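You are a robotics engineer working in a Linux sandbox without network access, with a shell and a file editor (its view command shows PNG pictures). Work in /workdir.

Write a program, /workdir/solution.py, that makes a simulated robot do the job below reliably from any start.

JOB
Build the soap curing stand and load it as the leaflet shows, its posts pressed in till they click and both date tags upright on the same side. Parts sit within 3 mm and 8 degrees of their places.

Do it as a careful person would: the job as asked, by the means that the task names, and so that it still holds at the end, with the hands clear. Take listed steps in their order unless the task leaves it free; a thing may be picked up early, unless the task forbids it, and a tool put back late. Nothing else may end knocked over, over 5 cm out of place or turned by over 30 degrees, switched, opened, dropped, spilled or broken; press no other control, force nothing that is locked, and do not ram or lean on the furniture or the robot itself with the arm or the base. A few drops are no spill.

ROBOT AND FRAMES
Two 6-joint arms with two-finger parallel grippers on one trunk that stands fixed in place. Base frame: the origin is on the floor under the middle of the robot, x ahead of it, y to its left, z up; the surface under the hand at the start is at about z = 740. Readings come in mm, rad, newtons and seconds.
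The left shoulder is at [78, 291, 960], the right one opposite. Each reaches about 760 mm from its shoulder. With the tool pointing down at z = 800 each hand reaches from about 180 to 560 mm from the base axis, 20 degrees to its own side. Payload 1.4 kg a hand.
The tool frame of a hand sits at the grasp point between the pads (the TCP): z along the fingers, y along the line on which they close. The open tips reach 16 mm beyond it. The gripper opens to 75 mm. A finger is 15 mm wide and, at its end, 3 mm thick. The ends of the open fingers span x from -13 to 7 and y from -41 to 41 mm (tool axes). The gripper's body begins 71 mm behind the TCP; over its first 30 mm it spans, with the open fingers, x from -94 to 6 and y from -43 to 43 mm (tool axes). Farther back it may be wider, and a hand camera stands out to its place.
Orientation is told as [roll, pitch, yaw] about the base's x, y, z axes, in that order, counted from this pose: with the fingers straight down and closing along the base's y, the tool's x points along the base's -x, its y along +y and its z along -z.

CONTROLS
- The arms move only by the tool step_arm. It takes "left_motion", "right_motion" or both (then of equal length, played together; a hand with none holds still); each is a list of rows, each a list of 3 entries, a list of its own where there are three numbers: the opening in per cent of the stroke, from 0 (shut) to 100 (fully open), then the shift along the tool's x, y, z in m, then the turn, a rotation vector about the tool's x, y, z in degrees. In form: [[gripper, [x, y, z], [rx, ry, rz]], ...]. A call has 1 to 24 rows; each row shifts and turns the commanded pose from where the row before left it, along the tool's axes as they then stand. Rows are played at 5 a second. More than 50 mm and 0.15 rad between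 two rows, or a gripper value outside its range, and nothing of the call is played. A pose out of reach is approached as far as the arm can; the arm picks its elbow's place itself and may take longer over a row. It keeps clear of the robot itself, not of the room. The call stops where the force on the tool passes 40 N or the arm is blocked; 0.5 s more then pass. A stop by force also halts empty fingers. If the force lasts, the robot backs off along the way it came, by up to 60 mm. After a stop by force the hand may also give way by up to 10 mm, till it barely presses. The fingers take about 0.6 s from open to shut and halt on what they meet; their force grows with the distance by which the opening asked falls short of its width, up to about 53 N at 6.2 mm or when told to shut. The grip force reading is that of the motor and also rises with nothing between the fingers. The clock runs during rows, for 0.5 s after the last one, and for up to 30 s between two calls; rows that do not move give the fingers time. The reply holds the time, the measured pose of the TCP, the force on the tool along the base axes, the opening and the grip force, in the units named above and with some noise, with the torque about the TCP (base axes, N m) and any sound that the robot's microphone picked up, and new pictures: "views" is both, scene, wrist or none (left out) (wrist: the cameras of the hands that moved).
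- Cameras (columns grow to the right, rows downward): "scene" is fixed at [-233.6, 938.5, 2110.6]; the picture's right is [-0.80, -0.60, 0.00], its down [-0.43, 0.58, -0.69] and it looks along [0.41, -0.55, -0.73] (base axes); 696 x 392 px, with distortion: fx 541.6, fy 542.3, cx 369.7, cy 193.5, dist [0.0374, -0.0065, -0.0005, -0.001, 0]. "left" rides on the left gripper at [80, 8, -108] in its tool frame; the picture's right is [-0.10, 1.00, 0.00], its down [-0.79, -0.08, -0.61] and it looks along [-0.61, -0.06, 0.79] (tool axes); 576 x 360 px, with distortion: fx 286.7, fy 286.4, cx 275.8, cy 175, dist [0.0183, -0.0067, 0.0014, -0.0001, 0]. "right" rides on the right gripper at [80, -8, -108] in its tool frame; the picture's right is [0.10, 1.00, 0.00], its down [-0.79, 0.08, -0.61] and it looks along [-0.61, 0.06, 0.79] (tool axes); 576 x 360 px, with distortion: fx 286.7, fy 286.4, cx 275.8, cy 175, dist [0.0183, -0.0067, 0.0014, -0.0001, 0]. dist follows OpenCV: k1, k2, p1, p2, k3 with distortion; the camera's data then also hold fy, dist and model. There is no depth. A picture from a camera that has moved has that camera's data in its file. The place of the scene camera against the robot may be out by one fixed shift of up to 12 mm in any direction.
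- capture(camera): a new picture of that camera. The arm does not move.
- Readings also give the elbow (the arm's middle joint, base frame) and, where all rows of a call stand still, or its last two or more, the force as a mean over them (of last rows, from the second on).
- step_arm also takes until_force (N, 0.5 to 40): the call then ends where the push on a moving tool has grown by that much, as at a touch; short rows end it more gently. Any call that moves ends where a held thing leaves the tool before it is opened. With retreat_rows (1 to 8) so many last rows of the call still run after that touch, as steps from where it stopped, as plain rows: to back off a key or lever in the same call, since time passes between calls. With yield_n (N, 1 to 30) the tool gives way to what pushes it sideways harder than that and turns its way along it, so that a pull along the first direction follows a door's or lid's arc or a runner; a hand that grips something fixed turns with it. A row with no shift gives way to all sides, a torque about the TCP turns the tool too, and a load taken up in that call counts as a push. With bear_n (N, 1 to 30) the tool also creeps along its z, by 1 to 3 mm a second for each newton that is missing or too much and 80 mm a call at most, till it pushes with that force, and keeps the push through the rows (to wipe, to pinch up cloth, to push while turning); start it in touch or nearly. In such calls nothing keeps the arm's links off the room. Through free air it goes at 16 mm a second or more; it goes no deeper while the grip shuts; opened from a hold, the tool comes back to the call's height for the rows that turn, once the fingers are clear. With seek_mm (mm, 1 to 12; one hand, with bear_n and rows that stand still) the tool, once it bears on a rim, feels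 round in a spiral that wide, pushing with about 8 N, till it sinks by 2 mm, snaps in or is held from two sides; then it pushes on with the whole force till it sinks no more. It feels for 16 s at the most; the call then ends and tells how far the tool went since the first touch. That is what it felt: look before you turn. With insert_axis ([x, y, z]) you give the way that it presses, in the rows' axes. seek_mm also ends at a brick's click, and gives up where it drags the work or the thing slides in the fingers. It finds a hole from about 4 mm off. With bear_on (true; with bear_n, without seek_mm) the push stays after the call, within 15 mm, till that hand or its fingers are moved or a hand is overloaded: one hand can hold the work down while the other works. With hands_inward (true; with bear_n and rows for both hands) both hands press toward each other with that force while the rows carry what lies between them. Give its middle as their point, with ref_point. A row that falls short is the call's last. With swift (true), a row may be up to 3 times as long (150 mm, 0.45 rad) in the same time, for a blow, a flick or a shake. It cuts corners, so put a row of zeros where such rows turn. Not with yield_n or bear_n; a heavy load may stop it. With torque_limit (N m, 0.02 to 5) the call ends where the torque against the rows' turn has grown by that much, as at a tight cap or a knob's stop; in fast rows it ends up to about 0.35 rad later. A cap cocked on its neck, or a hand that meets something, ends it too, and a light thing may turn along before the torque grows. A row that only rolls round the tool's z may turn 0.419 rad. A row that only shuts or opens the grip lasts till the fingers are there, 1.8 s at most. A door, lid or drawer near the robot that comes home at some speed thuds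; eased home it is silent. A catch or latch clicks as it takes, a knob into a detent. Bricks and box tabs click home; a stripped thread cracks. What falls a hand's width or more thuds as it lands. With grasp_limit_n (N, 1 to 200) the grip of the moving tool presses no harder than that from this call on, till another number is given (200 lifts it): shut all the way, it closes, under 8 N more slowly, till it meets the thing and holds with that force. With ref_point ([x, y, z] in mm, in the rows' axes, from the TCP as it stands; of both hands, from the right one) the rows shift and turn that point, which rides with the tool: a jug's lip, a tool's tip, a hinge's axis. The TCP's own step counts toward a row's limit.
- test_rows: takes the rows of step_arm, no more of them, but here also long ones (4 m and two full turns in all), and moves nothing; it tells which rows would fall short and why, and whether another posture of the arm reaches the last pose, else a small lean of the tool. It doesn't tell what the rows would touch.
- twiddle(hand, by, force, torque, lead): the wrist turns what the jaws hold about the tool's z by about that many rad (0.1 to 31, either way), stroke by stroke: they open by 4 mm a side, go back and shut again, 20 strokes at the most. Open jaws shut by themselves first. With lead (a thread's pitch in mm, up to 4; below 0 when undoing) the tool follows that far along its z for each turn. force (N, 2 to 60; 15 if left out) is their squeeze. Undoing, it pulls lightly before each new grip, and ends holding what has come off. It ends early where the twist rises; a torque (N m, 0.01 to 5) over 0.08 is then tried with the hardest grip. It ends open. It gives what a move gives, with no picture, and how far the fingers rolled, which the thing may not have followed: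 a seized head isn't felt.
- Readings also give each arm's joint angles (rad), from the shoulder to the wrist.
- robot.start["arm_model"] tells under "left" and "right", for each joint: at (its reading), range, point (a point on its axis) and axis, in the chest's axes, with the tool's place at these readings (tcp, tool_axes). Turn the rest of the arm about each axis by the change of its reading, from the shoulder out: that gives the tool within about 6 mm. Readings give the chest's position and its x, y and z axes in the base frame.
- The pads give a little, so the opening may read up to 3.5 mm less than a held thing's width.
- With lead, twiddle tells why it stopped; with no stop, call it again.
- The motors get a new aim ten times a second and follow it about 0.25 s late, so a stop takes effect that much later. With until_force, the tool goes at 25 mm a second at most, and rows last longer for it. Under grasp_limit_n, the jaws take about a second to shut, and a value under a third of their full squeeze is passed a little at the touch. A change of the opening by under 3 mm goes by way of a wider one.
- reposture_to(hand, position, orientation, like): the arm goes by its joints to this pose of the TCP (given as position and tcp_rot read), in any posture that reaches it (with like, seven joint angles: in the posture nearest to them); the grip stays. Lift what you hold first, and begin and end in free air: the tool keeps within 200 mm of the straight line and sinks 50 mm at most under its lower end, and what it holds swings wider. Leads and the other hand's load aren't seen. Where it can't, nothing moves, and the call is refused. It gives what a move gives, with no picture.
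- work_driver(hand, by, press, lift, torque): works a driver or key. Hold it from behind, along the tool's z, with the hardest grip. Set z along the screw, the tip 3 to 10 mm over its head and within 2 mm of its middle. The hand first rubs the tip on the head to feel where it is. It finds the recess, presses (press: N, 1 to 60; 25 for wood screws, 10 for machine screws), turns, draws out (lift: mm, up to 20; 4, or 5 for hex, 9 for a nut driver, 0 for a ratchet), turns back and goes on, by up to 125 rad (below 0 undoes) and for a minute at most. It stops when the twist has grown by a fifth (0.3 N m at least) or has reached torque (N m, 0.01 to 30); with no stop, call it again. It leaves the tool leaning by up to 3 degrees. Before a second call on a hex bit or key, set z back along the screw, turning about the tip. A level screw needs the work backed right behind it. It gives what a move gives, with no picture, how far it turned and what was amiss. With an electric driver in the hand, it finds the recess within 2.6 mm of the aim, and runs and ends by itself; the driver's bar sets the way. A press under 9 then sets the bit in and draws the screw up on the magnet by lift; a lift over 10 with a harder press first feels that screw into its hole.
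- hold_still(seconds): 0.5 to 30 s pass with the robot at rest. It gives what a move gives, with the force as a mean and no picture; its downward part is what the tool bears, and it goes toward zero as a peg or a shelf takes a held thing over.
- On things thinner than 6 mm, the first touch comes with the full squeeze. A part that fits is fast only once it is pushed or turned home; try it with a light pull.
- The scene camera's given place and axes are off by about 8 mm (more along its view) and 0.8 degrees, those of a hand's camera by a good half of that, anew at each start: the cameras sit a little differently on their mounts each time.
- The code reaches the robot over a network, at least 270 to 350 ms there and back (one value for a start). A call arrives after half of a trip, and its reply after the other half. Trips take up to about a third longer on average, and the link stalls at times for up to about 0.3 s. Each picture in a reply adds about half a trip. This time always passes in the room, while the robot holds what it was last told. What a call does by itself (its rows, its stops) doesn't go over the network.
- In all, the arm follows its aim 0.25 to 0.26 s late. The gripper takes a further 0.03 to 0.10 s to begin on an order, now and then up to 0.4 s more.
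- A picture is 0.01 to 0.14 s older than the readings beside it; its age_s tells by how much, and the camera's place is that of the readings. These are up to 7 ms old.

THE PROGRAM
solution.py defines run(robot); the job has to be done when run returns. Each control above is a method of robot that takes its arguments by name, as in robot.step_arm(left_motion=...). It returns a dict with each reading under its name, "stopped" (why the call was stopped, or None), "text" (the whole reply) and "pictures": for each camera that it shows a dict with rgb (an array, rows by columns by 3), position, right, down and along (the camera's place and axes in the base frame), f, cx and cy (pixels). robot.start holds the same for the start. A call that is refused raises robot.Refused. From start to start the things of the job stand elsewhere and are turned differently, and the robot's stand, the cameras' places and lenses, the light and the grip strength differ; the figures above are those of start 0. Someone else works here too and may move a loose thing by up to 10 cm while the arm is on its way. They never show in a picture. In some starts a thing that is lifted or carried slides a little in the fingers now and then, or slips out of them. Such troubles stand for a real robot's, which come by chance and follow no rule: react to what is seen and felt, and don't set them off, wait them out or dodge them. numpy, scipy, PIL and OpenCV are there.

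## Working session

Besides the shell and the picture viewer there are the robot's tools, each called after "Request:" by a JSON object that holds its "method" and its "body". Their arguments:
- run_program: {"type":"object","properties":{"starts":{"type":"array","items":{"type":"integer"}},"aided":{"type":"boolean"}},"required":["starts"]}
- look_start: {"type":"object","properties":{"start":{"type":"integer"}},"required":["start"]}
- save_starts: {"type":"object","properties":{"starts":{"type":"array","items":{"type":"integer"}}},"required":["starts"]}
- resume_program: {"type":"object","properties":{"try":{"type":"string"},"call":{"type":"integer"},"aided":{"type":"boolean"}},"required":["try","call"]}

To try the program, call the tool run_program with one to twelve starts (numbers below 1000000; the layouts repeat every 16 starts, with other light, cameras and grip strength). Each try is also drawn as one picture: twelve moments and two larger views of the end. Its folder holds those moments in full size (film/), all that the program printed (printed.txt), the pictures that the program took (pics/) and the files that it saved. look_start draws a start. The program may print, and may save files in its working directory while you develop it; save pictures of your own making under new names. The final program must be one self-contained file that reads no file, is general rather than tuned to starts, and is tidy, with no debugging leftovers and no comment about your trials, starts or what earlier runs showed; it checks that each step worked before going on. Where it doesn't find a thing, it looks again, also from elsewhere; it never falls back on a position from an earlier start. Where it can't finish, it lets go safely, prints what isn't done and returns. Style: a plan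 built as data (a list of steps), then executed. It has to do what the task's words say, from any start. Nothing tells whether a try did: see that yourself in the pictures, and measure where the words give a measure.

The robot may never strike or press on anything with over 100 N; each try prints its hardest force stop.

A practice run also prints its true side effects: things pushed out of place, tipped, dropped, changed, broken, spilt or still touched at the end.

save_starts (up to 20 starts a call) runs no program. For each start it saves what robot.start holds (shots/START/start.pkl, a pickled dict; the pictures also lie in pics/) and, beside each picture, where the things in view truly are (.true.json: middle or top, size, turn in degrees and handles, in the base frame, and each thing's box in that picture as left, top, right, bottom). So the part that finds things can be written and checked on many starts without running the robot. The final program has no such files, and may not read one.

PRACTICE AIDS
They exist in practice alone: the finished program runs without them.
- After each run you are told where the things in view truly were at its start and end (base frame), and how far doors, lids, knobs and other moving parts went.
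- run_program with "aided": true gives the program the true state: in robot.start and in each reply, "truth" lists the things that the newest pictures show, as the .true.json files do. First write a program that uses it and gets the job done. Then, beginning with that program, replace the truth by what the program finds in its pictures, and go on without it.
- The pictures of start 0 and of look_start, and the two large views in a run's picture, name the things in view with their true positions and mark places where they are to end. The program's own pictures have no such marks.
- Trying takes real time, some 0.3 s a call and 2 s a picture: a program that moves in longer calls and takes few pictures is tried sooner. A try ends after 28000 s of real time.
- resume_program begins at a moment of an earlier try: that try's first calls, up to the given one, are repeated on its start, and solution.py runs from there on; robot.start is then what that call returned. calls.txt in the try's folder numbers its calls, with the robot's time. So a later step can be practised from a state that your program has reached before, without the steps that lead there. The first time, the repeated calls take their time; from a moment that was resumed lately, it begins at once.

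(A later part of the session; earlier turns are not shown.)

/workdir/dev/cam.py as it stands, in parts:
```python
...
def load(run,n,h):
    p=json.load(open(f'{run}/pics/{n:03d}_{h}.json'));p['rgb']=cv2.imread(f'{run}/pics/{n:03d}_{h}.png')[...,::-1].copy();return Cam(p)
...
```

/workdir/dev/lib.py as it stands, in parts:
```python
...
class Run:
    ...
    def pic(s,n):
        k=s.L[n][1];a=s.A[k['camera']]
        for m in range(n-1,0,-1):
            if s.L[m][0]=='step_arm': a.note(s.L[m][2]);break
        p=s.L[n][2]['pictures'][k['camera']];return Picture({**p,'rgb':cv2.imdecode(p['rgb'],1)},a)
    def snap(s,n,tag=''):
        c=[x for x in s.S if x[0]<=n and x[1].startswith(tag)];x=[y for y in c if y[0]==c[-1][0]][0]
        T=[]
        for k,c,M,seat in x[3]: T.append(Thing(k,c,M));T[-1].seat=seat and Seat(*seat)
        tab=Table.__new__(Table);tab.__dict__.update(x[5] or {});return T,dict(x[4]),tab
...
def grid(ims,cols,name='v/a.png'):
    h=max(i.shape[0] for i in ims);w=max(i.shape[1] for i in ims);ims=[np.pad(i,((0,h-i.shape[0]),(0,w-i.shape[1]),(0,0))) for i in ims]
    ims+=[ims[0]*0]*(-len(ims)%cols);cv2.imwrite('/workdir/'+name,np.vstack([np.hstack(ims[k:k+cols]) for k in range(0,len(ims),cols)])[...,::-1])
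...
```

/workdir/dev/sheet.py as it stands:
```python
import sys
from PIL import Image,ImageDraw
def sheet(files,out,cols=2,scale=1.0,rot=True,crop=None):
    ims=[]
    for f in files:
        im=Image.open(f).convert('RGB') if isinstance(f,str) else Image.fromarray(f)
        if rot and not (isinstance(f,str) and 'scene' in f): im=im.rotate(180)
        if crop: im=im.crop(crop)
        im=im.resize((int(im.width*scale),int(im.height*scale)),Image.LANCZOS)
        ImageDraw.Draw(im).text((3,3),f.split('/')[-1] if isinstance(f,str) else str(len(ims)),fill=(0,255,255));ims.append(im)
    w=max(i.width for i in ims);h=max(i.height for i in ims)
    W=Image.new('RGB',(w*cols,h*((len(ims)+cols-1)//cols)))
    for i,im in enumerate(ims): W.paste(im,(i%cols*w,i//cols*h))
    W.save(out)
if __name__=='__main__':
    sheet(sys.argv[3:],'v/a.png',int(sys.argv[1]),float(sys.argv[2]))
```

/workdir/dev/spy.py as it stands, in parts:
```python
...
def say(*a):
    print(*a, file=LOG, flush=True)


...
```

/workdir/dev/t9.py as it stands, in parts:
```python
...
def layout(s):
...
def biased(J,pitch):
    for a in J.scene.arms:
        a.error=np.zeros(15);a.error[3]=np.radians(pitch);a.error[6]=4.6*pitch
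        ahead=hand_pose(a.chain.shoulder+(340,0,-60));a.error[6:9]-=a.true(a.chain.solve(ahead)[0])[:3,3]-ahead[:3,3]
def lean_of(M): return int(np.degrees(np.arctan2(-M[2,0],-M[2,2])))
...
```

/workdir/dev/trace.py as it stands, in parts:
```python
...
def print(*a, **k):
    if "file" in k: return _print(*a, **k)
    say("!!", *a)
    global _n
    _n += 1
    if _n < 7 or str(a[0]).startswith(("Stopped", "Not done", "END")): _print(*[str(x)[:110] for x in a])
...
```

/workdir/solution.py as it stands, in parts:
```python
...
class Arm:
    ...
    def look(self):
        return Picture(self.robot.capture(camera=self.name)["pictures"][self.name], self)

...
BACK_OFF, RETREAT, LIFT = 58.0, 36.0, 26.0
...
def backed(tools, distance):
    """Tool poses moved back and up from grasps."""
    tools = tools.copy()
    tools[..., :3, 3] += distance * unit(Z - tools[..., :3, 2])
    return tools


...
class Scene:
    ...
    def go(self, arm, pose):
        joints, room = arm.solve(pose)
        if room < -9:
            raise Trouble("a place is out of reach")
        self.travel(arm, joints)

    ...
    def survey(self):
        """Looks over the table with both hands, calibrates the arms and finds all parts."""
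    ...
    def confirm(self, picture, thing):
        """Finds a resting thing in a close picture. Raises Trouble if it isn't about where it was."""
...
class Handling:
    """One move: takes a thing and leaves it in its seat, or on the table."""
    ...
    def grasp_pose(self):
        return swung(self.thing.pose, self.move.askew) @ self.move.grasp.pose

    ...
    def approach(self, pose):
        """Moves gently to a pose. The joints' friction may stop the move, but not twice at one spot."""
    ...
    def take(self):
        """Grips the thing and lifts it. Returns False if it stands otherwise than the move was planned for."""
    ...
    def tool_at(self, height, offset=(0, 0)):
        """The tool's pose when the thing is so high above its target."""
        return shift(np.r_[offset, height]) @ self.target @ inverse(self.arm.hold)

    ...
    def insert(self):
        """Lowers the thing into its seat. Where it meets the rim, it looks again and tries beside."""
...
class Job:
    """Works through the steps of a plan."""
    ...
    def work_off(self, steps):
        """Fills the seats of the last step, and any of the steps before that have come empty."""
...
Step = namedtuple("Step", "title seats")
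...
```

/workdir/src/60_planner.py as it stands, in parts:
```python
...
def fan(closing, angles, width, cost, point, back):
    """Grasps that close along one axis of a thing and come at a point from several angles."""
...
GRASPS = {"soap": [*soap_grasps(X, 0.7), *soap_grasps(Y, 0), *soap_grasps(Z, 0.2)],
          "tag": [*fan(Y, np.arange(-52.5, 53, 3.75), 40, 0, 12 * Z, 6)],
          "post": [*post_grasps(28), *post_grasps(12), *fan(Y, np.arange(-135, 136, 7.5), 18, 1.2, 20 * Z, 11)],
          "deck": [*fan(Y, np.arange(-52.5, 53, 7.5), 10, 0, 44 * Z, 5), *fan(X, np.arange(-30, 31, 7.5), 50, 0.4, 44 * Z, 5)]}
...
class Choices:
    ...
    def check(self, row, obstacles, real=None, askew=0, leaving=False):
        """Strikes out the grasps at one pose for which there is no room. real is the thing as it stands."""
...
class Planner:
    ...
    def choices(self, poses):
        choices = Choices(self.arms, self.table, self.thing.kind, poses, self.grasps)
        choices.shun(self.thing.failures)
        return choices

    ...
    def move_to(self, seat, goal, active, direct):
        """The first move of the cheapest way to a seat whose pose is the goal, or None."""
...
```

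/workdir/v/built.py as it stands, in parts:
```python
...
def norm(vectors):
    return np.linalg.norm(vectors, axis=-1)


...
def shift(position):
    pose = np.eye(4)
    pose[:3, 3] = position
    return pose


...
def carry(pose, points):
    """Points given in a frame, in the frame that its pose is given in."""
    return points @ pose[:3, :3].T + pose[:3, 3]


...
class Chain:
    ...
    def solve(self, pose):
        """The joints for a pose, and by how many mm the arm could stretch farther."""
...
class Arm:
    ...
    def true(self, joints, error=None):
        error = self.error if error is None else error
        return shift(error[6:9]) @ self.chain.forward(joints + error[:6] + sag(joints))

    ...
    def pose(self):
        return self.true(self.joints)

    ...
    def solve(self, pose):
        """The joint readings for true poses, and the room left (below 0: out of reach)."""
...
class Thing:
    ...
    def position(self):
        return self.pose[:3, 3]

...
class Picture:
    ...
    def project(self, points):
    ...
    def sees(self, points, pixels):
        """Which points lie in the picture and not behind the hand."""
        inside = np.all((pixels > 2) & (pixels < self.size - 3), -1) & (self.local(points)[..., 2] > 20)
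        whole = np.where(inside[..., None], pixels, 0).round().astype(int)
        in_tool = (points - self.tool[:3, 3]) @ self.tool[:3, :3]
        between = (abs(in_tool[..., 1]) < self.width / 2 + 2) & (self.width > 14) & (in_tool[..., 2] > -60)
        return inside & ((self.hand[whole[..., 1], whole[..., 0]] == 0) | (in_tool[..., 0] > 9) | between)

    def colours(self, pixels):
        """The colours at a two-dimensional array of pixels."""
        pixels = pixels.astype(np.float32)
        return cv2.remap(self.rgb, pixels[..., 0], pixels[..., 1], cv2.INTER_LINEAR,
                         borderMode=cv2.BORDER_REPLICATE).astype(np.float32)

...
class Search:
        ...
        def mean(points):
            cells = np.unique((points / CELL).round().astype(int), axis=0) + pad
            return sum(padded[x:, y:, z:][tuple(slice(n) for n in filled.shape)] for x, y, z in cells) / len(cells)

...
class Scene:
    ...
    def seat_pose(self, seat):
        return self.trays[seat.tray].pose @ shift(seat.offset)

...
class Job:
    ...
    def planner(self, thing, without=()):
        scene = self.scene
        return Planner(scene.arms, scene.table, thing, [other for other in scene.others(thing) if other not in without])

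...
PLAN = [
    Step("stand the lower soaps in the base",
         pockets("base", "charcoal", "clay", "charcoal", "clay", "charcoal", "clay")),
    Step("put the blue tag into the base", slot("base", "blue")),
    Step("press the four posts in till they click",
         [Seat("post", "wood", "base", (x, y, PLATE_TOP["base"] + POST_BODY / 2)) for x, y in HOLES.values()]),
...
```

```bash
cd /workdir/dev; cat > l1.py <<'E'
from lib import *
R=Run('014_start1');T,_,tab=R.snap(100)
board,half=tab.leaflet;board=board@shift(-40*X)
ys,zs=np.meshgrid(np.linspace(215,-215,1300),np.linspace(155,-155,940))
pts=carry(board,np.stack([0*ys-2,ys,zs],-1));ims=[]
for n in range(1,len(R.L)):
    if R.L[n][0]=='capture':
        p=R.pic(n);q=pts[::40,::40];px=p.project(q);s=p.sees(q,px).mean();d=norm(board[:3,3]-p.pose[:3,3])
        ims.append((s/d,n,s,d))
ims.sort(reverse=True);print(ims[:8])
p=R.pic(ims[0][1]);grid([p.colours(p.project(pts)).astype(np.uint8)],1)
E
timeout 200 python l1.py; ls /workdir/pics | head; ls /workdir/shots | head -3
```

```text
[(np.float64(0.002020160960486116), 189, np.float64(0.6603535353535354), np.float64(326.88164372537574)), (np.float64(0.0020068680812446817), 195, np.float64(0.6212121212121212), np.float64(309.5430771049179)), (np.float64(0.0018677099773494763), 105, np.float64(0.625), np.float64(334.6343959070971)), (np.float64(0.0018145708801094184), 107, np.float64(0.5984848484848485), np.float64(329.82169781582735)), (np.float64(0.0018048938768389438), 117, np.float64(0.6174242424242424), np.float64(342.0834046517944)), (np.float64(0.0017852865647467917), 65, np.float64(0.5833333333333334), np.float64(326.7449298348738)), (np.float64(0.001696635743822001), 84, np.float64(0.5176767676767676), np.float64(305.1195694549028)), (np.float64(0.0016959121018224892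), 75, np.float64(0.5656565656565656), np.float64(333.5412047880845))]
0
1
10
```

View /workdir/v/a.png

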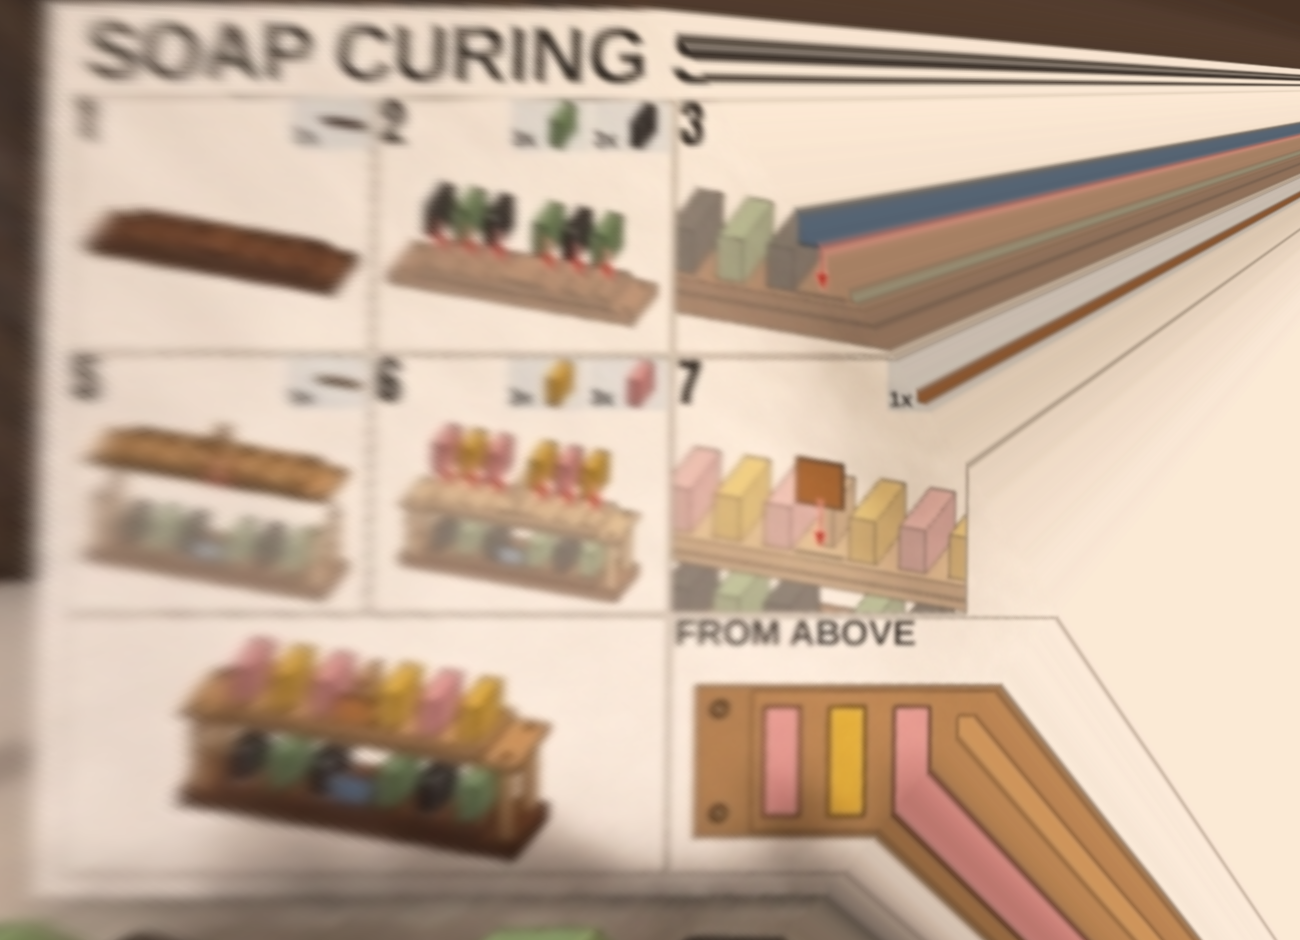

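```bash
cd /workdir/dev; cat > g1.py <<'E'
from lib import *
for d in sys.argv[1:]:
    R=Run(d);L=R.L;prev=None;print(d)
    for n in range(1,len(L)):
        if L[n][0]!='step_arm': continue
        k,r=L[n][1:];h='left' if 'left_motion' in k else 'right';g=k[h+'_motion'][0][0]*.75
        if prev and prev[0]==h and prev[1]==0 and g>0 and prev[2]>10:
            m=next(j for j in range(n+1,len(L)) if L[j][0]=='step_arm');r2=L[m][2]
            print(n,'from %.1f ask %.1f -> %.1f (dt %.2f) -> %.1f'%(prev[2],g,r[h+'_gripper_width'],r['time_s']-prev[3],r2[h+'_gripper_width']), 'dpos',np.array(r[h+'_position'])-prev[4])
        prev=h,g,r[h+'_gripper_width'],r['time_s'],np.array(r[h+'_position'])
E
timeout 300 python g1.py 014_start12 014_start5 009_start0 009_start7; python - <<'E'
import pickle
f=open('/workdir/runs/014_start1/log.pkl','rb');pickle.load(f)
for n in range(1,179):
    x=pickle.load(f)
    if n in (176,177,178): print(n,x[2]['text'][:900])
E
```

```text
014_start12
59 from 21.8 ask 30.0 -> 30.0 (dt 1.50) -> 30.0 dpos [-0.1 -0.1 -3.1]
94 from 21.9 ask 30.0 -> 29.7 (dt 1.20) -> 29.7 dpos [ 1.6  0.3 -0.9]
110 from 21.9 ask 30.0 -> 29.8 (dt 1.70) -> 29.8 dpos [-1.   0.2 -1.2]
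131 from 21.8 ask 30.0 -> 29.5 (dt 1.50) -> 29.5 dpos [-1.3  0.9 -5.3]
154 from 21.7 ask 30.0 -> 29.9 (dt 1.20) -> 29.9 dpos [ 2.  -0.9  2.9]
172 from 70.0 ask 75.0 -> 74.8 (dt 1.20) -> 74.8 dpos [-1.4 -0.5 -0.5]
191 from 22.0 ask 30.0 -> 30.0 (dt 1.50) -> 30.0 dpos [-2.2  0.3 -3.1]
228 from 39.6 ask 44.0 -> 43.3 (dt 1.50) -> 43.5 dpos [-0.3  0.3 -3. ]
014_start5
58 from 22.0 ask 30.0 -> 30.2 (dt 1.80) -> 30.2 dpos [-0.1  0.6 -0.9]
75 from 21.8 ask 30.0 -> 29.8 (dt 1.30) -> 29.8 dpos [-0.7  0.2 -0.2]
93 from 22.1 ask 30.0 -> 30.0 (dt 1.30) -> 30.0 dpos [ 1.3  0.5 -1.3]
112 from 21.9 ask 30.0 -> 29.8 (dt 1.60) -> 29.8 dpos [0.1 0.2 0.4]
130 from 22.2 ask 30.0 -> 30.1 (dt 1.40) -> 30.1 dpos [-0.2  0.1 -0.4]
144 from 21.5 ask 30.0 -> 33.1 (dt 1.70) -> 30.0 dpos [-0.1 -0.1  0. ]
162 from 21.7 ask 30.0 -> 30.1 (dt 1.60) -> 30.1 dpos [ 0.4 -0.5 -1.8]
191 from 39.3 ask 44.0 -> 43.8 (dt 1.30) -> 43.8 dpos [-0.3 -0.9 -1.1]
274 from 69.8 ask 75.0 -> 74.9 (dt 1.20) -> 74.9 dpos [ 0.3  1.2 -1.1]
303 from 69.7 ask 75.0 -> 74.9 (dt 1.60) -> 74.9 dpos [ 0.3 -0.2 -0.2]
368 from 21.6 ask 29.1 -> 27.6 (dt 1.90) -> 28.9 dpos [-0.2 -0.4 -1.9]
400 from 21.7 ask 29.9 -> 29.8 (dt 1.30) -> 29.8 dpos [-1.3 -0.4 -1.6]
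009_start0
57 from 21.6 ask 30.0 -> 29.7 (dt 2.70) -> 29.7 dpos [0.1 0.1 0.5]
73 from 21.8 ask 30.0 -> 29.8 (dt 2.60) -> 29.8 dpos [0.4 0.3 1.4]
88 from 22.0 ask 30.0 -> 29.7 (dt 2.80) -> 29.7 dpos [0.  0.2 0.7]
104 from 21.5 ask 30.0 -> 29.8 (dt 2.90) -> 29.8 dpos [ 0.2 -0.4  0.9]
119 from 21.6 ask 30.0 -> 29.8 (dt 2.80) -> 29.8 dpos [-0.3 -0.4  1.7]
135 from 21.6 ask 30.0 -> 29.7 (dt 2.80) -> 29.7 dpos [-0.5  0.8  0.7]
182 from 39.2 ask 44.0 -> 44.3 (dt 1.80) -> 44.3 dpos [-0.3 -0.4 -2.6]
198 from 16.6 ask 26.0 -> 25.7 (dt 2.40) -> 25.7 dpos [0.4 0.4 1.1]
219 from 16.6 ask 26.0 -> 25.6 (dt 1.70) -> 25.6 dpos [0.2 0.3 0.5]
234 from 16.8 ask 26.0 -> 25.5 (dt 2.40) -> 25.5 dpos [ 0.  -0.9  1.5]
255 from 16.6 ask 26.0 -> 25.2 (dt 1.30) -> 25.2 dpos [-0.7  0.4 -0.3]
272 from 11.8 ask 18.0 -> 17.7 (dt 3.30) -> 17.7 dpos [ 0.  -0.2  0.6]
289 from 21.9 ask 30.0 -> 29.7 (dt 3.10) -> 29.7 dpos [0.3 0.3 0.4]
304 from 21.5 ask 30.0 -> 29.5 (dt 1.90) -> 29.5 dpos [ 0.8 -0.4  0.3]
321 from 21.6 ask 30.0 -> 29.8 (dt 2.30) -> 29.8 dpos [-0.2 -0.2  0.5]
339 from 21.9 ask 30.0 -> 29.8 (dt 2.40) -> 29.8 dpos [-0.5  0.1  0. ]
355 from 21.6 ask 30.0 -> 29.8 (dt 3.20) -> 29.8 dpos [-0.2 -0.2  0.6]
375 from 21.9 ask 30.0 -> 29.8 (dt 2.00) -> 29.8 dpos [ 0.1 -0.8 -0.4]
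394 from 21.6 ask 30.0 -> 29.5 (dt 2.50) -> 29.5 dpos [0.4 0.5 0.3]
413 from 39.1 ask 44.0 -> 43.6 (dt 2.60) -> 43.3 dpos [-0.4 -0.3 -2.2]
009_start7
55 from 21.9 ask 30.0 -> 29.5 (dt 1.80) -> 29.5 dpos [-0.3  0.1 -2.7]
87 from 21.8 ask 30.0 -> 29.8 (dt 2.10) -> 29.8 dpos [-0.1  0.1 -1.8]
102 from 21.9 ask 30.0 -> 29.8 (dt 2.10) -> 29.8 dpos [-0.2 -1.2 -2.6]
117 from 21.7 ask 30.0 -> 29.6 (dt 1.80) -> 29.6 dpos [-0.1  0.7 -2.6]
136 from 21.8 ask 30.0 -> 29.9 (dt 1.70) -> 29.9 dpos [ 0.4 -0.7 -1.7]
155 from 21.7 ask 30.0 -> 29.8 (dt 1.30) -> 29.8 dpos [-0.1 -0.3  0.1]
172 from 39.4 ask 44.0 -> 44.4 (dt 2.10) -> 44.4 dpos [ 0.5  0.5 -2.4]
195 from 16.2 ask 26.0 -> 26.6 (dt 1.30) -> 26.6 dpos [-0.8 -0.2 -2.9]
213 from 16.6 ask 26.0 -> 25.4 (dt 1.20) -> 25.4 dpos [-0.7  0.4 -1.2]
228 from 16.5 ask 26.0 -> 25.5 (dt 1.20) -> 25.5 dpos [ 0.8  0.8 -2.7]
244 from 16.7 ask 26.0 -> 25.6 (dt 1.20) -> 25.6 dpos [-0.2  0.1 -2.1]
261 from 11.4 ask 18.0 -> 17.7 (dt 2.50) -> 17.7 dpos [-0.1  0.   0.2]
279 from 21.8 ask 30.0 -> 29.6 (dt 1.90) -> 29.6 dpos [-1.1  0.2 -1.7]
294 from 21.6 ask 30.0 -> 29.7 (dt 2.60) -> 29.7 dpos [ 0.1  0.1 -2.2]
310 from 21.7 ask 30.0 -> 29.6 (dt 1.80) -> 29.6 dpos [-0.2  0.4 -0.8]
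328 from 21.7 ask 30.0 -> 29.9 (dt 2.60) -> 29.9 dpos [ 0.3  0.1 -1.5]
344 from 21.8 ask 30.0 -> 29.7 (dt 1.80) -> 29.7 dpos [ 0.3 -0.1 -0.5]
358 from 21.6 ask 30.0 -> 29.7 (dt 1.20) -> 29.7 dpos [ 0.1 -0.2  0.9]
380 from 21.7 ask 30.0 -> 29.6 (dt 2.80) -> 29.6 dpos [ 0.7 -0.3 -2. ]
404 from 39.2 ask 44.0 -> 44.1 (dt 2.40) -> 44.1 dpos [-1.3  0.1 -2.3]
176 time_s: 337.5
left_position: [244.2, 437.6, 1023.4]
left_tcp_rot: [0.007, -0.215, 0.447]
left_contact_force: [0.2, 0.2, -0.8]
left_mean force: [-0.4, 0.17, -0.18]
left_ft_torque: [-0.01, -0.04, -0.02]
left_gripper_width: 30.0
left_finger_force: 0.1
left_joint angles: [-0.63, -0.175, 0.0, 1.794, 1.309, 1.539, -0.178]
left_elbow: [38.2, 282.1, 1220.1]
right_position: [547.2, -26.0, 796.7]
right_tcp_rot: [0.019, -0.651, -0.002]
right_contact_force: [-5.6, -3.2, 4.9]
right_mean force: [-5.49, -2.41, 5.19]
right_ft_torque: [0.05, 0.03, 0.04]
right_gripper_width: 39.8
right_finger_force: 7.6
right_joint angles: [0.571, 0.92, 0.0, 1.307, 0.335, 1.888, 0.471]
right_elbow: [255.2, -175.7, 1121.1]
right joints allow a turn about the tool's z of: [1.571, -2.618]
chest position: [-0.1, -0.1, 959.9]
chest axes: [[1.0, 0.0, 0.0001], [0.0, 1.0, 0.0], [-0.0001, 0.0, 1.0]]
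177 time_s: 340.1
left_position: [244.2, 437.6, 1023.4]
left_tcp_rot: [0.007, -0.215, 0.447]
left_contact_force: [-0.4, -0.3, 0.1]
left_mean force: [-0.15, 0.21, 0.06]
left_ft_torque: [-0.03, -0.01, 0.02]
left_gripper_width: 30.0
left_finger_force: 0.1
left_joint angles: [-0.63, -0.175, 0.0, 1.794, 1.309, 1.539, -0.178]
left_elbow: [38.2, 282.1, 1220.1]
right_position: [547.2, -24.8, 799.3]
right_tcp_rot: [0.023, -0.655, -0.002]
right_contact_force: [2.9, 2.6, 1.8]
right_mean force: [-1.43, -0.84, 0.59]
right_ft_torque: [-0.07, 0.07, 0.02]
right_gripper_width: 44.8
right_finger_force: 0.1
right_joint angles: [0.574, 0.915, 0.0, 1.309, 0.333, 1.888, 0.471]
right_elbow: [250.2, -174.6, 1118.7]
right joints allow a turn about the tool's z of: [1.571, -2.618]
chest position: [0.0, -0.1, 959.9]
chest axes: [[1.0, 0.0, 0.0], [0.0, 1.0, 0.0], [0.0, 0.0, 1.0]]
178 time_s: 342.0
left_position: [244.2, 437.6, 1023.4]
left_tcp_rot: [0.007, -0.215, 0.447]
left_contact_force: [0.5, -0.3, 0.1]
left_ft_torque: [0.0, 0.0, -0.03]
left_gripper_width: 30.0
left_finger_force: 0.0
left_joint angles: [-0.63, -0.175, 0.0, 1.794, 1.309, 1.539, -0.178]
left_elbow: [38.2, 282.1, 1220.1]
right_position: [538.2, -25.2, 825.9]
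right_tcp_rot: [0.024, -0.653, -0.005]
right_contact_force: [2.7, 0.8, -1.1]
right_ft_torque: [0.02, -0.05, -0.02]
right_gripper_width: 43.7
right_finger_force: 0.1
right_joint angles: [0.581, 0.841, 0.0, 1.33, 0.391, 1.892, 0.482]
right_elbow: [239.8, -180.1, 1137.0]
right joints allow a turn about the tool's z of: [1.571, -2.618]
chest position: [0.0, -0.1, 959.9]
chest axes: [[1.0, 0.0, 0.0], [0.0, 1.0, 0.0], [0.0, 0.0, 1.0]]
```

```bash
cd /workdir/dev; cat t9.py; cat ../tr.py; python - <<'E'
import json,glob
t=json.load(open(glob.glob('/workdir/shots/1/**/*scene.true.json',recursive=True)[0]))
for x in (t if isinstance(t,list) else t['things']):
    if 'tag' in x['name'] or 'deck' in x['name']: print(x)
E
```

```text
from lib import *
cv2.setNumThreads(1)
def layout(s):
    st=pickle.load(open('/workdir/shots/%d/start.pkl'%s,'rb'));TT,b=truth_things(s)
    class R: start=st;Refused=KeyError
    J=Job(R,PLAN);sc=J.scene
    from tr import things
    tr={t['name']:t for t in things(s)}
    T=[Thing(k,c,level(np.r_[tr[n]['centre'][:2],746],tr[n]['yaw']+90)) for k,c,n in (('base','brown','curing stand base'),('deck','wood','upper deck'))]
    if os.path.exists('/workdir/v/things%d.pkl'%s):
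        class U(pickle.Unpickler):
            def find_class(s,m,n): return Table if n=='Table' else super().find_class(m,n)
        tab0,L=U(open('/workdir/v/things%d.pkl'%s,'rb')).load();ly=tab0.leaflet[0][1,3]-tab0.origin[1]
        for t in TT:
            if t.kind=='soap':
                M=min((M for k,c,M in L if c==t.colour),key=lambda M:norm(M[:3,3]-t.position)).copy();M[:3,3]=t.position;t.pose=M
    else: ly=0
    seq=[0*X,0*X,ly*Y]
    import lib;old=lib.best_shift;lib.best_shift=lambda *a:seq.pop(0)
    tab=Table([],Thing('base','',shift(b)));lib.best_shift=old
    tab.holders=[(shift((b[0]-188,b[1]+307,753)),np.array([20,112,7.]))]+[(shift(np.r_[t.position[:2],754]),np.array([13,19,8.])) for t in TT if t.kind=='tag']
    sc.table,sc.things,sc.trays=tab,T+TT,{t.kind:t for t in T}
    return J
def biased(J,pitch):
    for a in J.scene.arms:
        a.error=np.zeros(15);a.error[3]=np.radians(pitch);a.error[6]=4.6*pitch
        ahead=hand_pose(a.chain.shoulder+(340,0,-60));a.error[6:9]-=a.true(a.chain.solve(ahead)[0])[:3,3]-ahead[:3,3]
def lean_of(M): return int(np.degrees(np.arctan2(-M[2,0],-M[2,2])))
if __name__=='__main__':
  for s in map(int,sys.argv[1:]):
    J=layout(s);sc=J.scene;sc.inspect=lambda t:0;biased(J,float(os.environ.get('P',0)));t0=time.process_time();n=0;out=[]
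    while J.open_seats(*PLAN) and n<60:
        seats=J.open_seats(*PLAN);n+=1
        try: m=J.next_move(seats)
        except Trouble as e:
            t=[t for t in sc.things if not t.seat and (t.kind,t.colour)==seats[0][:2]][0];out.append('\n   STUCK %s %s\n'%(t.name,t.position));t.seat=seats[0];t.pose=sc.seat_pose(t.seat);continue
        t=m.thing;sc.active=m.arm
        if m.grasp.width==0: out.append('DRAG %s'%(m.target[:3,3]-t.position))
        if not m.seat or m.cost>2.9 or m.askew or t.kind in os.environ.get('SHOW',''): out.append('[%s %s%s w%d l%d>%d a%s %s c%.1f%s]'%(t.name[:6],m.arm.name[0],t.position[:2].astype(int),m.grasp.width,lean_of(t.pose@m.grasp.pose),lean_of(m.target@m.grasp.pose),m.askew,'' if m.seat else 'STAGE',m.cost,' z%d'%m.grasp.pose[2,3] if t.kind=='post' else ''))
        t.pose,t.seat=m.target,m.seat
    print(s,'moves',n,'cpu %.0f'%(time.process_time()-t0),' '.join(out),flush=True)
import json,sys
def things(s):
    out={}
    for c in ['scene','left','right']:
        for t in json.load(open(f'shots/{s}/pics/000_{c}.true.json'))['things']:
            out[(t['name'],tuple(t['centre']))]=t
    return list(out.values())
if __name__=='__main__':
    for s in range(16):
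        print('--',s)
        T=things(s)
        for t in sorted(T,key=lambda t:t['name']):
            print('  ',t['name'].replace('fresh ','').replace(' soap',''),[int(x) for x in t['centre']],int(t['yaw']),t['tilt'] or '',end=';')
        print()
{'name': 'upper deck', 'centre': [446.0, -22.0, 775.0], 'size': [356.0, 100.0, 58.0], 'yaw': -90.0, 'tilt': 0, 'foot_top_z': [746.0, 804.0], 'box': [320, 168, 419, 267]}
{'name': 'blue date tag', 'centre': [398.0, -372.0, 766.0], 'size': [40.0, 3.0, 40.0], 'yaw': -90.0, 'tilt': 0, 'foot_top_z': [746.0, 786.0], 'box': [444, 138, 452, 154]}
{'name': 'orange date tag', 'centre': [398.0, -282.0, 766.0], 'size': [40.0, 3.0, 40.0], 'yaw': -90.0, 'tilt': 0, 'foot_top_z': [746.0, 786.0], 'box': [430, 154, 438, 171]}
```

```bash
cd /workdir/dev; cat > g2.py <<'E'
from t9 import *
import lib
G=[g for y in (-8,0,8) for g in fan(X,np.arange(-45,46,7.5),3,0,12*Z+y*Y,6)]
lib.GRASPS['tag']=G
for s in range(16):
  for P in (-5,0,5):
    J=layout(s);sc=J.scene;biased(J,P);out=[]
    for step in PLAN:
        for seat in step.seats:
            t=[t for t in sc.things if not t.seat and (t.kind,t.colour)==seat[:2]][0]
            if t.kind=='tag':
                pl=J.planner(t);goal=sc.seat_pose(seat);ch=pl.choices([goal]);r0=np.isfinite(ch.costs).sum()
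                room=max(a.solve(goal@ch.copies)[1].max() for a in sc.arms)
                ch.check(0,pl.obstacles,leaving=True)
                m=pl.move_to(seat,goal,sc.arms[0],True)
                out.append('%s room %.0f reach %d free %d src %d %s'%(t.colour,room,r0,np.isfinite(ch.costs).sum(),np.isfinite(pl.source.costs).sum(),m and '%s l%d y%d c%.1f'%(m.arm.name,lean_of(m.target@m.grasp.pose),m.grasp.pose[1,3],m.cost)))
            t.pose,t.seat=sc.seat_pose(seat),seat
    print(s,P,sc.trays['base'].position[:2],*out,sep=' | ')
E
timeout 550 python g2.py
```

```text
0 | -5 | [536. -72.] | blue room 67 reach 48 free 26 src 49 right l29 y2 c1.5 | orange room 47 reach 33 free 10 src 74 right l29 y2 c2.6
0 | 0 | [536. -72.] | blue room 88 reach 52 free 31 src 49 right l7 y8 c1.2 | orange room 66 reach 42 free 18 src 73 right l22 y10 c2.3
0 | 5 | [536. -72.] | blue room 108 reach 56 free 34 src 47 right l7 y8 c1.2 | orange room 84 reach 48 free 26 src 72 right l14 y-1 c2.1
1 | -5 | [586. -22.] | blue room 20 reach 18 free 2 src 53 right l45 y12 c4.0 | orange room 15 reach 8 free 0 src 76 None
1 | 0 | [586. -22.] | blue room 29 reach 34 free 11 src 53 right l37 y3 c2.5 | orange room 19 reach 19 free 2 src 75 right l45 y-12 c4.1
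1 | 5 | [586. -22.] | blue room 49 reach 42 free 19 src 52 right l29 y2 c1.6 | orange room 28 reach 27 free 8 src 75 right l37 y-3 c3.1
2 | -5 | [ 536. -222.] | blue room 66 reach 68 free 37 src 26 right l7 y8 c1.2 | orange room 32 reach 48 free 16 src 54 right l14 y1 c2.2
2 | 0 | [ 536. -222.] | blue room 83 reach 72 free 40 src 27 right l7 y8 c1.2 | orange room 55 reach 62 free 30 src 54 right l14 y1 c2.1
2 | 5 | [ 536. -222.] | blue room 97 reach 75 free 40 src 27 right l7 y8 c1.2 | orange room 74 reach 71 free 36 src 54 right l14 y1 c2.1
3 | -5 | [552. -77.] | blue room -10 reach 0 free 0 src 45 None | orange room -17 reach 0 free 0 src 74 None
3 | 0 | [552. -77.] | blue room 12 reach 12 free 2 src 45 right l45 y12 c4.3 | orange room 4 reach 3 free 0 src 73 None
3 | 5 | [552. -77.] | blue room 33 reach 25 free 8 src 43 right l29 y2 c2.3 | orange room 23 reach 12 free 0 src 72 None
4 | -5 | [ 586. -122.] | blue room 23 reach 28 free 10 src 48 right l29 y2 c2.0 | orange room 16 reach 12 free 0 src 70 None
4 | 0 | [ 586. -122.] | blue room 45 reach 40 free 19 src 47 right l29 y2 c1.5 | orange room 36 reach 27 free 6 src 71 right l37 y3 c3.0
4 | 5 | [ 586. -122.] | blue room 62 reach 49 free 27 src 46 right l7 y8 c1.3 | orange room 55 reach 37 free 14 src 70 right l22 y10 c2.6
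5 | -5 | [ 536. -122.] | blue room 71 reach 50 free 28 src 45 right l7 y8 c1.2 | orange room 59 reach 36 free 13 src 69 right l22 y10 c2.4
5 | 0 | [ 536. -122.] | blue room 92 reach 57 free 33 src 44 right l7 y8 c1.2 | orange room 70 reach 45 free 21 src 69 right l14 y1 c2.1
5 | 5 | [ 536. -122.] | blue room 110 reach 62 free 35 src 43 right l7 y8 c1.2 | orange room 88 reach 54 free 28 src 68 right l14 y1 c2.1
6 | -5 | [ 486. -172.] | blue room 103 reach 67 free 37 src 33 right l7 y8 c1.2 | orange room 74 reach 55 free 25 src 61 right l14 y1 c2.1
6 | 0 | [ 486. -172.] | blue room 112 reach 71 free 38 src 30 right l7 y8 c1.2 | orange room 89 reach 63 free 34 src 62 right l14 y1 c2.1
6 | 5 | [ 486. -172.] | blue room 121 reach 75 free 39 src 29 right l7 y8 c1.2 | orange room 100 reach 68 free 36 src 61 right l14 y1 c2.1
7 | -5 | [ 486. -122.] | blue room 114 reach 62 free 36 src 40 right l7 y8 c1.2 | orange room 88 reach 52 free 23 src 68 right l14 y1 c2.1
7 | 0 | [ 486. -122.] | blue room 123 reach 67 free 38 src 39 right l7 y8 c1.2 | orange room 108 reach 58 free 34 src 67 right l14 y1 c2.1
7 | 5 | [ 486. -122.] | blue room 130 reach 70 free 39 src 37 right l7 y8 c1.2 | orange room 116 reach 63 free 34 src 66 right l14 y1 c2.1
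8 | -5 | [ 586. -122.] | blue room 23 reach 28 free 10 src 48 right l29 y2 c2.0 | orange room 16 reach 12 free 0 src 70 None
8 | 0 | [ 586. -122.] | blue room 45 reach 40 free 19 src 47 right l29 y2 c1.5 | orange room 36 reach 27 free 6 src 71 right l37 y3 c3.0
8 | 5 | [ 586. -122.] | blue room 62 reach 49 free 27 src 46 right l7 y8 c1.3 | orange room 55 reach 37 free 14 src 70 right l22 y10 c2.6
9 | -5 | [586. -72.] | blue room 25 reach 21 free 6 src 53 right l37 y3 c2.8 | orange room 17 reach 9 free 0 src 75 None
9 | 0 | [586. -72.] | blue room 39 reach 32 free 14 src 52 right l29 y2 c1.7 | orange room 38 reach 21 free 4 src 75 right l45 y12 c3.7
9 | 5 | [586. -72.] | blue room 58 reach 42 free 22 src 50 right l29 y2 c1.5 | orange room 37 reach 28 free 9 src 74 right l37 y3 c2.8
10 | -5 | [586. -22.] | blue room 20 reach 18 free 2 src 57 right l45 y12 c4.0 | orange room 15 reach 8 free 0 src 76 None
10 | 0 | [586. -22.] | blue room 29 reach 34 free 11 src 57 right l37 y3 c2.5 | orange room 19 reach 19 free 2 src 75 right l45 y-12 c4.1
10 | 5 | [586. -22.] | blue room 49 reach 42 free 19 src 56 right l29 y2 c1.6 | orange room 28 reach 27 free 8 src 75 right l37 y-3 c3.1
11 | -5 | [486. -22.] | blue room 106 reach 49 free 31 src 53 right l7 y-8 c1.2 | orange room 84 reach 41 free 23 src 75 right l22 y-2 c2.3
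11 | 0 | [486. -22.] | blue room 121 reach 51 free 35 src 52 right l7 y-8 c1.2 | orange room 103 reach 44 free 28 src 75 right l14 y1 c2.1
11 | 5 | [486. -22.] | blue room 129 reach 51 free 37 src 51 right l7 y8 c1.2 | orange room 120 reach 45 free 30 src 75 right l14 y1 c2.1
12 | -5 | [ 586. -172.] | blue room 21 reach 37 free 14 src 41 right l29 y2 c1.8 | orange room 9 reach 9 free 0 src 61 None
12 | 0 | [ 586. -172.] | blue room 41 reach 50 free 27 src 40 right l7 y8 c1.4 | orange room 29 reach 31 free 6 src 63 right l37 y3 c3.0
12 | 5 | [ 586. -172.] | blue room 61 reach 59 free 33 src 39 right l7 y8 c1.2 | orange room 49 reach 44 free 19 src 66 right l14 y1 c2.3
13 | -5 | [486. -72.] | blue room 114 reach 57 free 35 src 48 right l7 y8 c1.2 | orange room 94 reach 48 free 25 src 72 right l14 y-1 c2.1
13 | 0 | [486. -72.] | blue room 126 reach 60 free 36 src 47 right l7 y8 c1.2 | orange room 113 reach 52 free 29 src 71 right l14 y-1 c2.1
13 | 5 | [486. -72.] | blue room 136 reach 64 free 37 src 46 right l7 y8 c1.2 | orange room 117 reach 56 free 33 src 70 right l14 y-1 c2.1
14 | -5 | [486. -22.] | blue room 106 reach 49 free 31 src 53 right l7 y-8 c1.2 | orange room 84 reach 41 free 23 src 75 right l22 y-2 c2.3
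14 | 0 | [486. -22.] | blue room 121 reach 51 free 35 src 52 right l7 y-8 c1.2 | orange room 103 reach 44 free 28 src 75 right l14 y1 c2.1
14 | 5 | [486. -22.] | blue room 129 reach 51 free 37 src 51 right l7 y8 c1.2 | orange room 120 reach 45 free 30 src 75 right l14 y1 c2.1
15 | -5 | [ 536. -222.] | blue room 66 reach 68 free 37 src 26 right l7 y8 c1.2 | orange room 32 reach 48 free 16 src 54 right l14 y1 c2.2
15 | 0 | [ 536. -222.] | blue room 83 reach 72 free 40 src 27 right l7 y8 c1.2 | orange room 55 reach 62 free 30 src 54 right l14 y1 c2.1
15 | 5 | [ 536. -222.] | blue room 97 reach 75 free 40 src 27 right l7 y8 c1.2 | orange room 74 reach 71 free 36 src 54 right l14 y1 c2.1
```

```bash
cd /workdir; grep -n -B3 -A3 "#144 " runs/014_start5/log.txt | cut -c1-200; cat > dev/x_grip.py <<'E'


def _run(robot):
    def rows(tag, openings, move=True, **k):
        r = robot.step_arm(right_motion=[[o / .75, [0, 0, 2e-4 * (-1) ** i * move], [0, 0, 0]] for i, o in enumerate(openings)], **k)
        return r["right_gripper_width"]
    def test(tag, openings, move=True, **k):
        say("TEST", tag, openings, [rows(tag, openings, move, **k), rows(tag, openings[-1:])])
    for lim in (200, 25, 5):
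        for a, b in ((30, 32), (30, 34), (30, 28), (0, 2), (0, 4), (0, 8), (30, 38)):
            rows("", [a] * 5, grasp_limit_n=lim); test("air lim %d from %d" % (lim, a), [b])
    job = Job(robot, PLAN); sc = job.scene; sc.survey(); arm = sc.arms[0]
    sc.arms[1:] = sc.arms[1:]
    tag = [t for t in sc.things if t.name == "blue tag"][0]; seat = PLAN[1].seats[0]
    h = Handling(sc, job.planner(tag).move_to(seat, sc.seat_pose(seat), arm, True))
    arm.opening = 56; sc.go(arm, backed(h.grasp_pose(), BACK_OFF)); sc.confirm(arm.look(), tag); h.approach(h.grasp_pose())
    for rep in range(2):
        for lim, low, ask in ((25, None, [44]), (25, 5, [44]), (25, 1, [44]), (25, None, [41]), (25, 5, [41]), (25, None, [38, 39, 40, 41, 42]), (200, None, [44]), (200, None, [41]), (200, None, [36, 36, 36, 36, 40.5]),
                              (200, None, [38.5] * 6 + [42])):
            rows("", [0] * 8, grasp_limit_n=lim)
            if low: say("low", rows("", [0] * 3, grasp_limit_n=low))
            test("tag lim %s low %s" % (lim, low), ask)
E
cat src/*.py dev/spy.py dev/trace.py dev/x_grip.py > solution.py; python -c "import solution"
```

```text
204-   #142 t295/482/26 l n1  [418.1 112.2 785.3] F [-1.   1.2 -0.2] w 21.8 22.1  
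205-  sunk to -0 [ 0.8  0.   2.3  1.3 -0.1  0.3]
206-   #143 t297/485/26 l n1 grasp=5 [418.9 111.  785.5] F [-0.5 -0.3  0.1] w 21.5 6.7  
207:   #144 t298/487/26 l n1  [418.8 110.9 785.5] F [-0.5 -0.3  0.4] w 33.1 0.5  
208-   #145 t300/489/26 l n5 grasp=25 [418.8 115.  820.2] F [ 0.2 -1.1 -2.3] w 30.0 0.1  
209-   #146 picture left
210-  confirm clay soap [ 0.7 -0.7 -0.6  0.2  0.   0. ] share 0.75 n78
```

Request:
{"method": "run_program", "body": {"starts": [5]}}

```text
start 5: the program ran to its end; ended at 327 s after 173 calls; force stops 0; side effects: none; picture: runs/015_start5/film.png
truly, at the start (base frame, mm): curing stand base middle [536.0, -122.0, 761.0], turned -90.0 degrees; upper deck middle [396.0, -122.0, 775.0], turned -90.0 degrees; fresh charcoal soap middle [418.0, -448.0, 771.0], turned 70.0 degrees; fresh clay soap middle [535.0, 167.0, 771.0], turned 97.0 degrees; fresh charcoal soap middle [436.0, -357.0, 771.0], turned -90.0 degrees; fresh clay soap middle [474.0, 300.0, 771.0], turned 85.0 degrees; fresh charcoal soap middle [415.0, 174.0, 771.0], turned -73.0 degrees; fresh clay soap middle [463.0, -532.0, 771.0], turned -64.0 degrees; fresh rose soap middle [493.0, 233.0, 771.0], turned 72.0 degrees; fresh honey soap middle [300.0, -526.0, 765.0], turned 174.0 degrees; fresh rose soap middle [434.0, 394.0, 765.0], turned 86.0 degrees; fresh honey soap middle [563.0, -441.0, 771.0], turned 97.0 degrees; fresh rose soap middle [630.0, 329.0, 751.0], turned 5.0 degrees; fresh honey soap middle [553.0, -524.0, 771.0], turned 62.0 degrees; blue date tag middle [348.0, -472.0, 766.0], turned -90.0 degrees; orange date tag middle [348.0, -382.0, 766.0], turned -90.0 degrees
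truly, at the end (base frame, mm): curing stand base middle [536.0, -122.0, 761.0], turned -90.0 degrees; upper deck middle [396.0, -122.0, 775.0], turned -90.0 degrees; fresh charcoal soap middle [418.0, -448.0, 771.0], turned 70.0 degrees; fresh clay soap middle [535.0, 167.0, 771.0], turned 97.0 degrees; fresh charcoal soap middle [436.0, -357.0, 771.0], turned -90.0 degrees; fresh clay soap middle [474.0, 300.0, 771.0], turned 85.0 degrees; fresh charcoal soap middle [415.0, 174.0, 771.0], turned -73.0 degrees; fresh clay soap middle [463.0, -532.0, 771.0], turned -64.0 degrees; fresh rose soap middle [493.0, 233.0, 771.0], turned 72.0 degrees; fresh honey soap middle [300.0, -526.0, 765.0], turned 174.0 degrees; fresh rose soap middle [434.0, 394.0, 765.0], turned 86.0 degrees; fresh honey soap middle [563.0, -441.0, 771.0], turned 97.0 degrees; fresh rose soap middle [630.0, 329.0, 751.0], turned 5.0 degrees; fresh honey soap middle [553.0, -524.0, 771.0], turned 62.0 degrees; blue date tag middle [348.0, -472.0, 766.0], turned -90.0 degrees; orange date tag middle [348.0, -382.0, 766.0], turned -90.0 degrees
END calls 173 cpu 15 troubles 0 seated 0
```

```bash
cd /workdir; grep -E "TEST|^low" runs/015_start5/log.txt; tail -22 runs/015_start5/log.txt | cut -c1-160
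```

```text
TEST air lim 200 from 30 [32] [31.8, 31.8]
TEST air lim 200 from 30 [34] [33.7, 33.7]
TEST air lim 200 from 30 [28] [27.8, 27.8]
TEST air lim 200 from 0 [2] [2.1, 2.1]
TEST air lim 200 from 0 [4] [4.1, 4.1]
TEST air lim 200 from 0 [8] [8.0, 8.0]
TEST air lim 200 from 30 [38] [37.8, 37.8]
TEST air lim 25 from 30 [32] [31.9, 31.9]
TEST air lim 25 from 30 [34] [33.8, 33.8]
TEST air lim 25 from 30 [28] [27.7, 27.7]
TEST air lim 25 from 0 [2] [1.8, 1.8]
TEST air lim 25 from 0 [4] [4.0, 4.0]
TEST air lim 25 from 0 [8] [8.0, 8.0]
TEST air lim 25 from 30 [38] [37.8, 37.8]
TEST air lim 5 from 30 [32] [32.1, 32.1]
TEST air lim 5 from 30 [34] [33.9, 33.9]
TEST air lim 5 from 30 [28] [27.4, 27.4]
TEST air lim 5 from 0 [2] [1.9, 1.9]
TEST air lim 5 from 0 [4] [4.0, 4.0]
TEST air lim 5 from 0 [8] [8.1, 8.1]
TEST air lim 5 from 30 [38] [38.2, 38.2]
TEST tag lim 25 low None [44] [44.2, 44.2]
low 39.7
TEST tag lim 25 low 5 [44] [44.1, 44.1]
low 39.6
TEST tag lim 25 low 1 [44] [43.5, 43.5]
TEST tag lim 25 low None [41] [41.2, 41.2]
low 39.6
TEST tag lim 25 low 5 [41] [41.4, 41.4]
TEST tag lim 25 low None [38, 39, 40, 41, 42] [42.3, 42.3]
TEST tag lim 200 low None [44] [43.7, 43.7]
TEST tag lim 200 low None [41] [41.2, 41.2]
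TEST tag lim 200 low None [36, 36, 36, 36, 40.5] [40.5, 40.5]
TEST tag lim 200 low None [38.5, 38.5, 38.5, 38.5, 38.5, 38.5, 42] [41.8, 41.8]
TEST tag lim 25 low None [44] [49.1, 44.4]
low 39.4
TEST tag lim 25 low 5 [44] [42.5, 44.4]
low 39.8
TEST tag lim 25 low 1 [44] [46.7, 43.7]
TEST tag lim 25 low None [41] [42.4, 41.3]
low 39.3
TEST tag lim 25 low 5 [41] [41.4, 41.4]
TEST tag lim 25 low None [38, 39, 40, 41, 42] [42.2, 42.2]
TEST tag lim 200 low None [44] [44.1, 44.1]
TEST tag lim 200 low None [41] [41.4, 41.4]
TEST tag lim 200 low None [36, 36, 36, 36, 40.5] [40.0, 40.0]
TEST tag lim 200 low None [38.5, 38.5, 38.5, 38.5, 38.5, 38.5, 42] [42.1, 42.1]
TEST tag lim 25 low 5 [41] [41.4, 41.4]
   #159 t300/343/15 r n8 grasp=25 [ 350.5 -459.7  775. ] F [-3.5  1.4  2. ] w 39.2 21.5  
   #160 t303/346/15 r n5  [ 350.8 -460.5  775.5] F [-1.   0.3  1.1] w 42.2 0.0  
   #161 t304/347/15 r n1  [ 350.7 -460.7  774.7] F [-0.6 -0.3  1.2] w 42.2 0.2  
TEST tag lim 25 low None [38, 39, 40, 41, 42] [42.2, 42.2]
   #162 t306/352/15 r n8 grasp=200 [ 350.8 -460.3  774.4] F [ 1.  -1.9  3. ] w 39.1 58.1  
   #163 t308/355/15 r n1  [ 350.1 -459.3  773.4] F [ 0.6 -0.5  0.7] w 44.1 0.1  
   #164 t309/357/15 r n1  [ 350.1 -459.2  773.3] F [-1.  -1.3  0.2] w 44.1 0.1  
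TEST tag lim 200 low None [44] [44.1, 44.1]
   #165 t312/362/15 r n8 grasp=200 [ 350.3 -459.8  773.3] F [-0.4  0.1  0.4] w 38.8 57.8  
   #166 t314/366/15 r n1  [ 350.6 -459.3  773.3] F [ 1.   0.2 -0.3] w 41.4 0.0  
   #167 t315/368/15 r n1  [ 349.7 -459.3  773. ] F [ 2.  -1.2 -0.1] w 41.4 0.8  
TEST tag lim 200 low None [41] [41.4, 41.4]
   #168 t317/372/15 r n8 grasp=200 [ 349.3 -461.1  772.8] F [ 1.5 -1.2  0.4] w 39.1 58.3  
   #169 t319/377/15 r n5  [ 349.9 -459.3  772.7] F [ 1.  -0.9  0.2] w 40.0 0.0  
   #170 t320/379/15 r n1  [ 349.9 -459.3  772.7] F [ 0.7 -1.1 -0.3] w 40.0 0.2  
TEST tag lim 200 low None [36, 36, 36, 36, 40.5] [40.0, 40.0]
   #171 t323/386/15 r n8 grasp=200 [ 350.1 -459.8  772.7] F [-2.5  1.2  0.5] w 38.8 57.7  
   #172 t326/393/15 r n7  [ 350.4 -459.1  772.8] F [ 0.5  0.2 -0.1] w 42.1 0.1  
   #173 t327/394/15 r n1  [ 350.8 -458.7  772.7] F [-0.1 -0.5  1. ] w 42.1 0.0  
TEST tag lim 200 low None [38.5, 38.5, 38.5, 38.5, 38.5, 38.5, 42] [42.1, 42.1]
!! END calls 173 cpu 15 troubles 0 seated 0
```

```bash
cd /workdir; cat > dev/x_grip.py <<'E'


def _run(robot):
    def rows(openings, **k):
        r = robot.step_arm(right_motion=[[o / .75, [0, 0, 2e-4 * (-1) ** (i + robot.n)], [0, 0, 0]] for i, o in enumerate(openings)], **k)
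        return r["right_gripper_width"]
    def soaps():
        robot.capture(camera="right")
        return [(t["name"][6:10], t["centre"], t["tilt"]) for t in robot.truth if norm(np.array(t["centre"]) - goal[:3, 3]) < 70 and "base" not in t["name"]]
    job = Job(robot, PLAN); sc = job.scene; sc.survey(); arm = sc.arms[0]
    job.work_off([Step("", PLAN[0].seats[2:4])])
    tag = [t for t in sc.things if t.name == "blue tag"][0]; seat = PLAN[1].seats[0]; goal = sc.seat_pose(seat)
    h = Handling(sc, job.planner(tag).move_to(seat, sc.seat_pose(seat), arm, True))
    h.take(); sc.go(arm, h.tool_at(LIFT)); h.insert()
    say("TEST before", soaps())
    V = dict(a=(25, 0, [41]), b=(200, 37, [40.5]), c=(25, 0, [38, 39, 40, 41]), d=(200, 0, [41]), e=(25, 0, [44]), f=(200, 37, [44]))
    order = {-122: "abcdfe", -172: "bdface", -72: "cadbfe", -22: "dfbace"}[int(round((goal[1, 3] + 22) / 50) * 50 - 22)]
    for v in order:
        lim, hold, ask = V[v]
        for rep in range(7):
            rows([hold] * 6, grasp_limit_n=lim)
            say("TEST", v, rows(ask), soaps())
E
cat src/*.py dev/spy.py dev/trace.py dev/x_grip.py > solution.py; python -c "import solution"
```

```text
(no output)
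```

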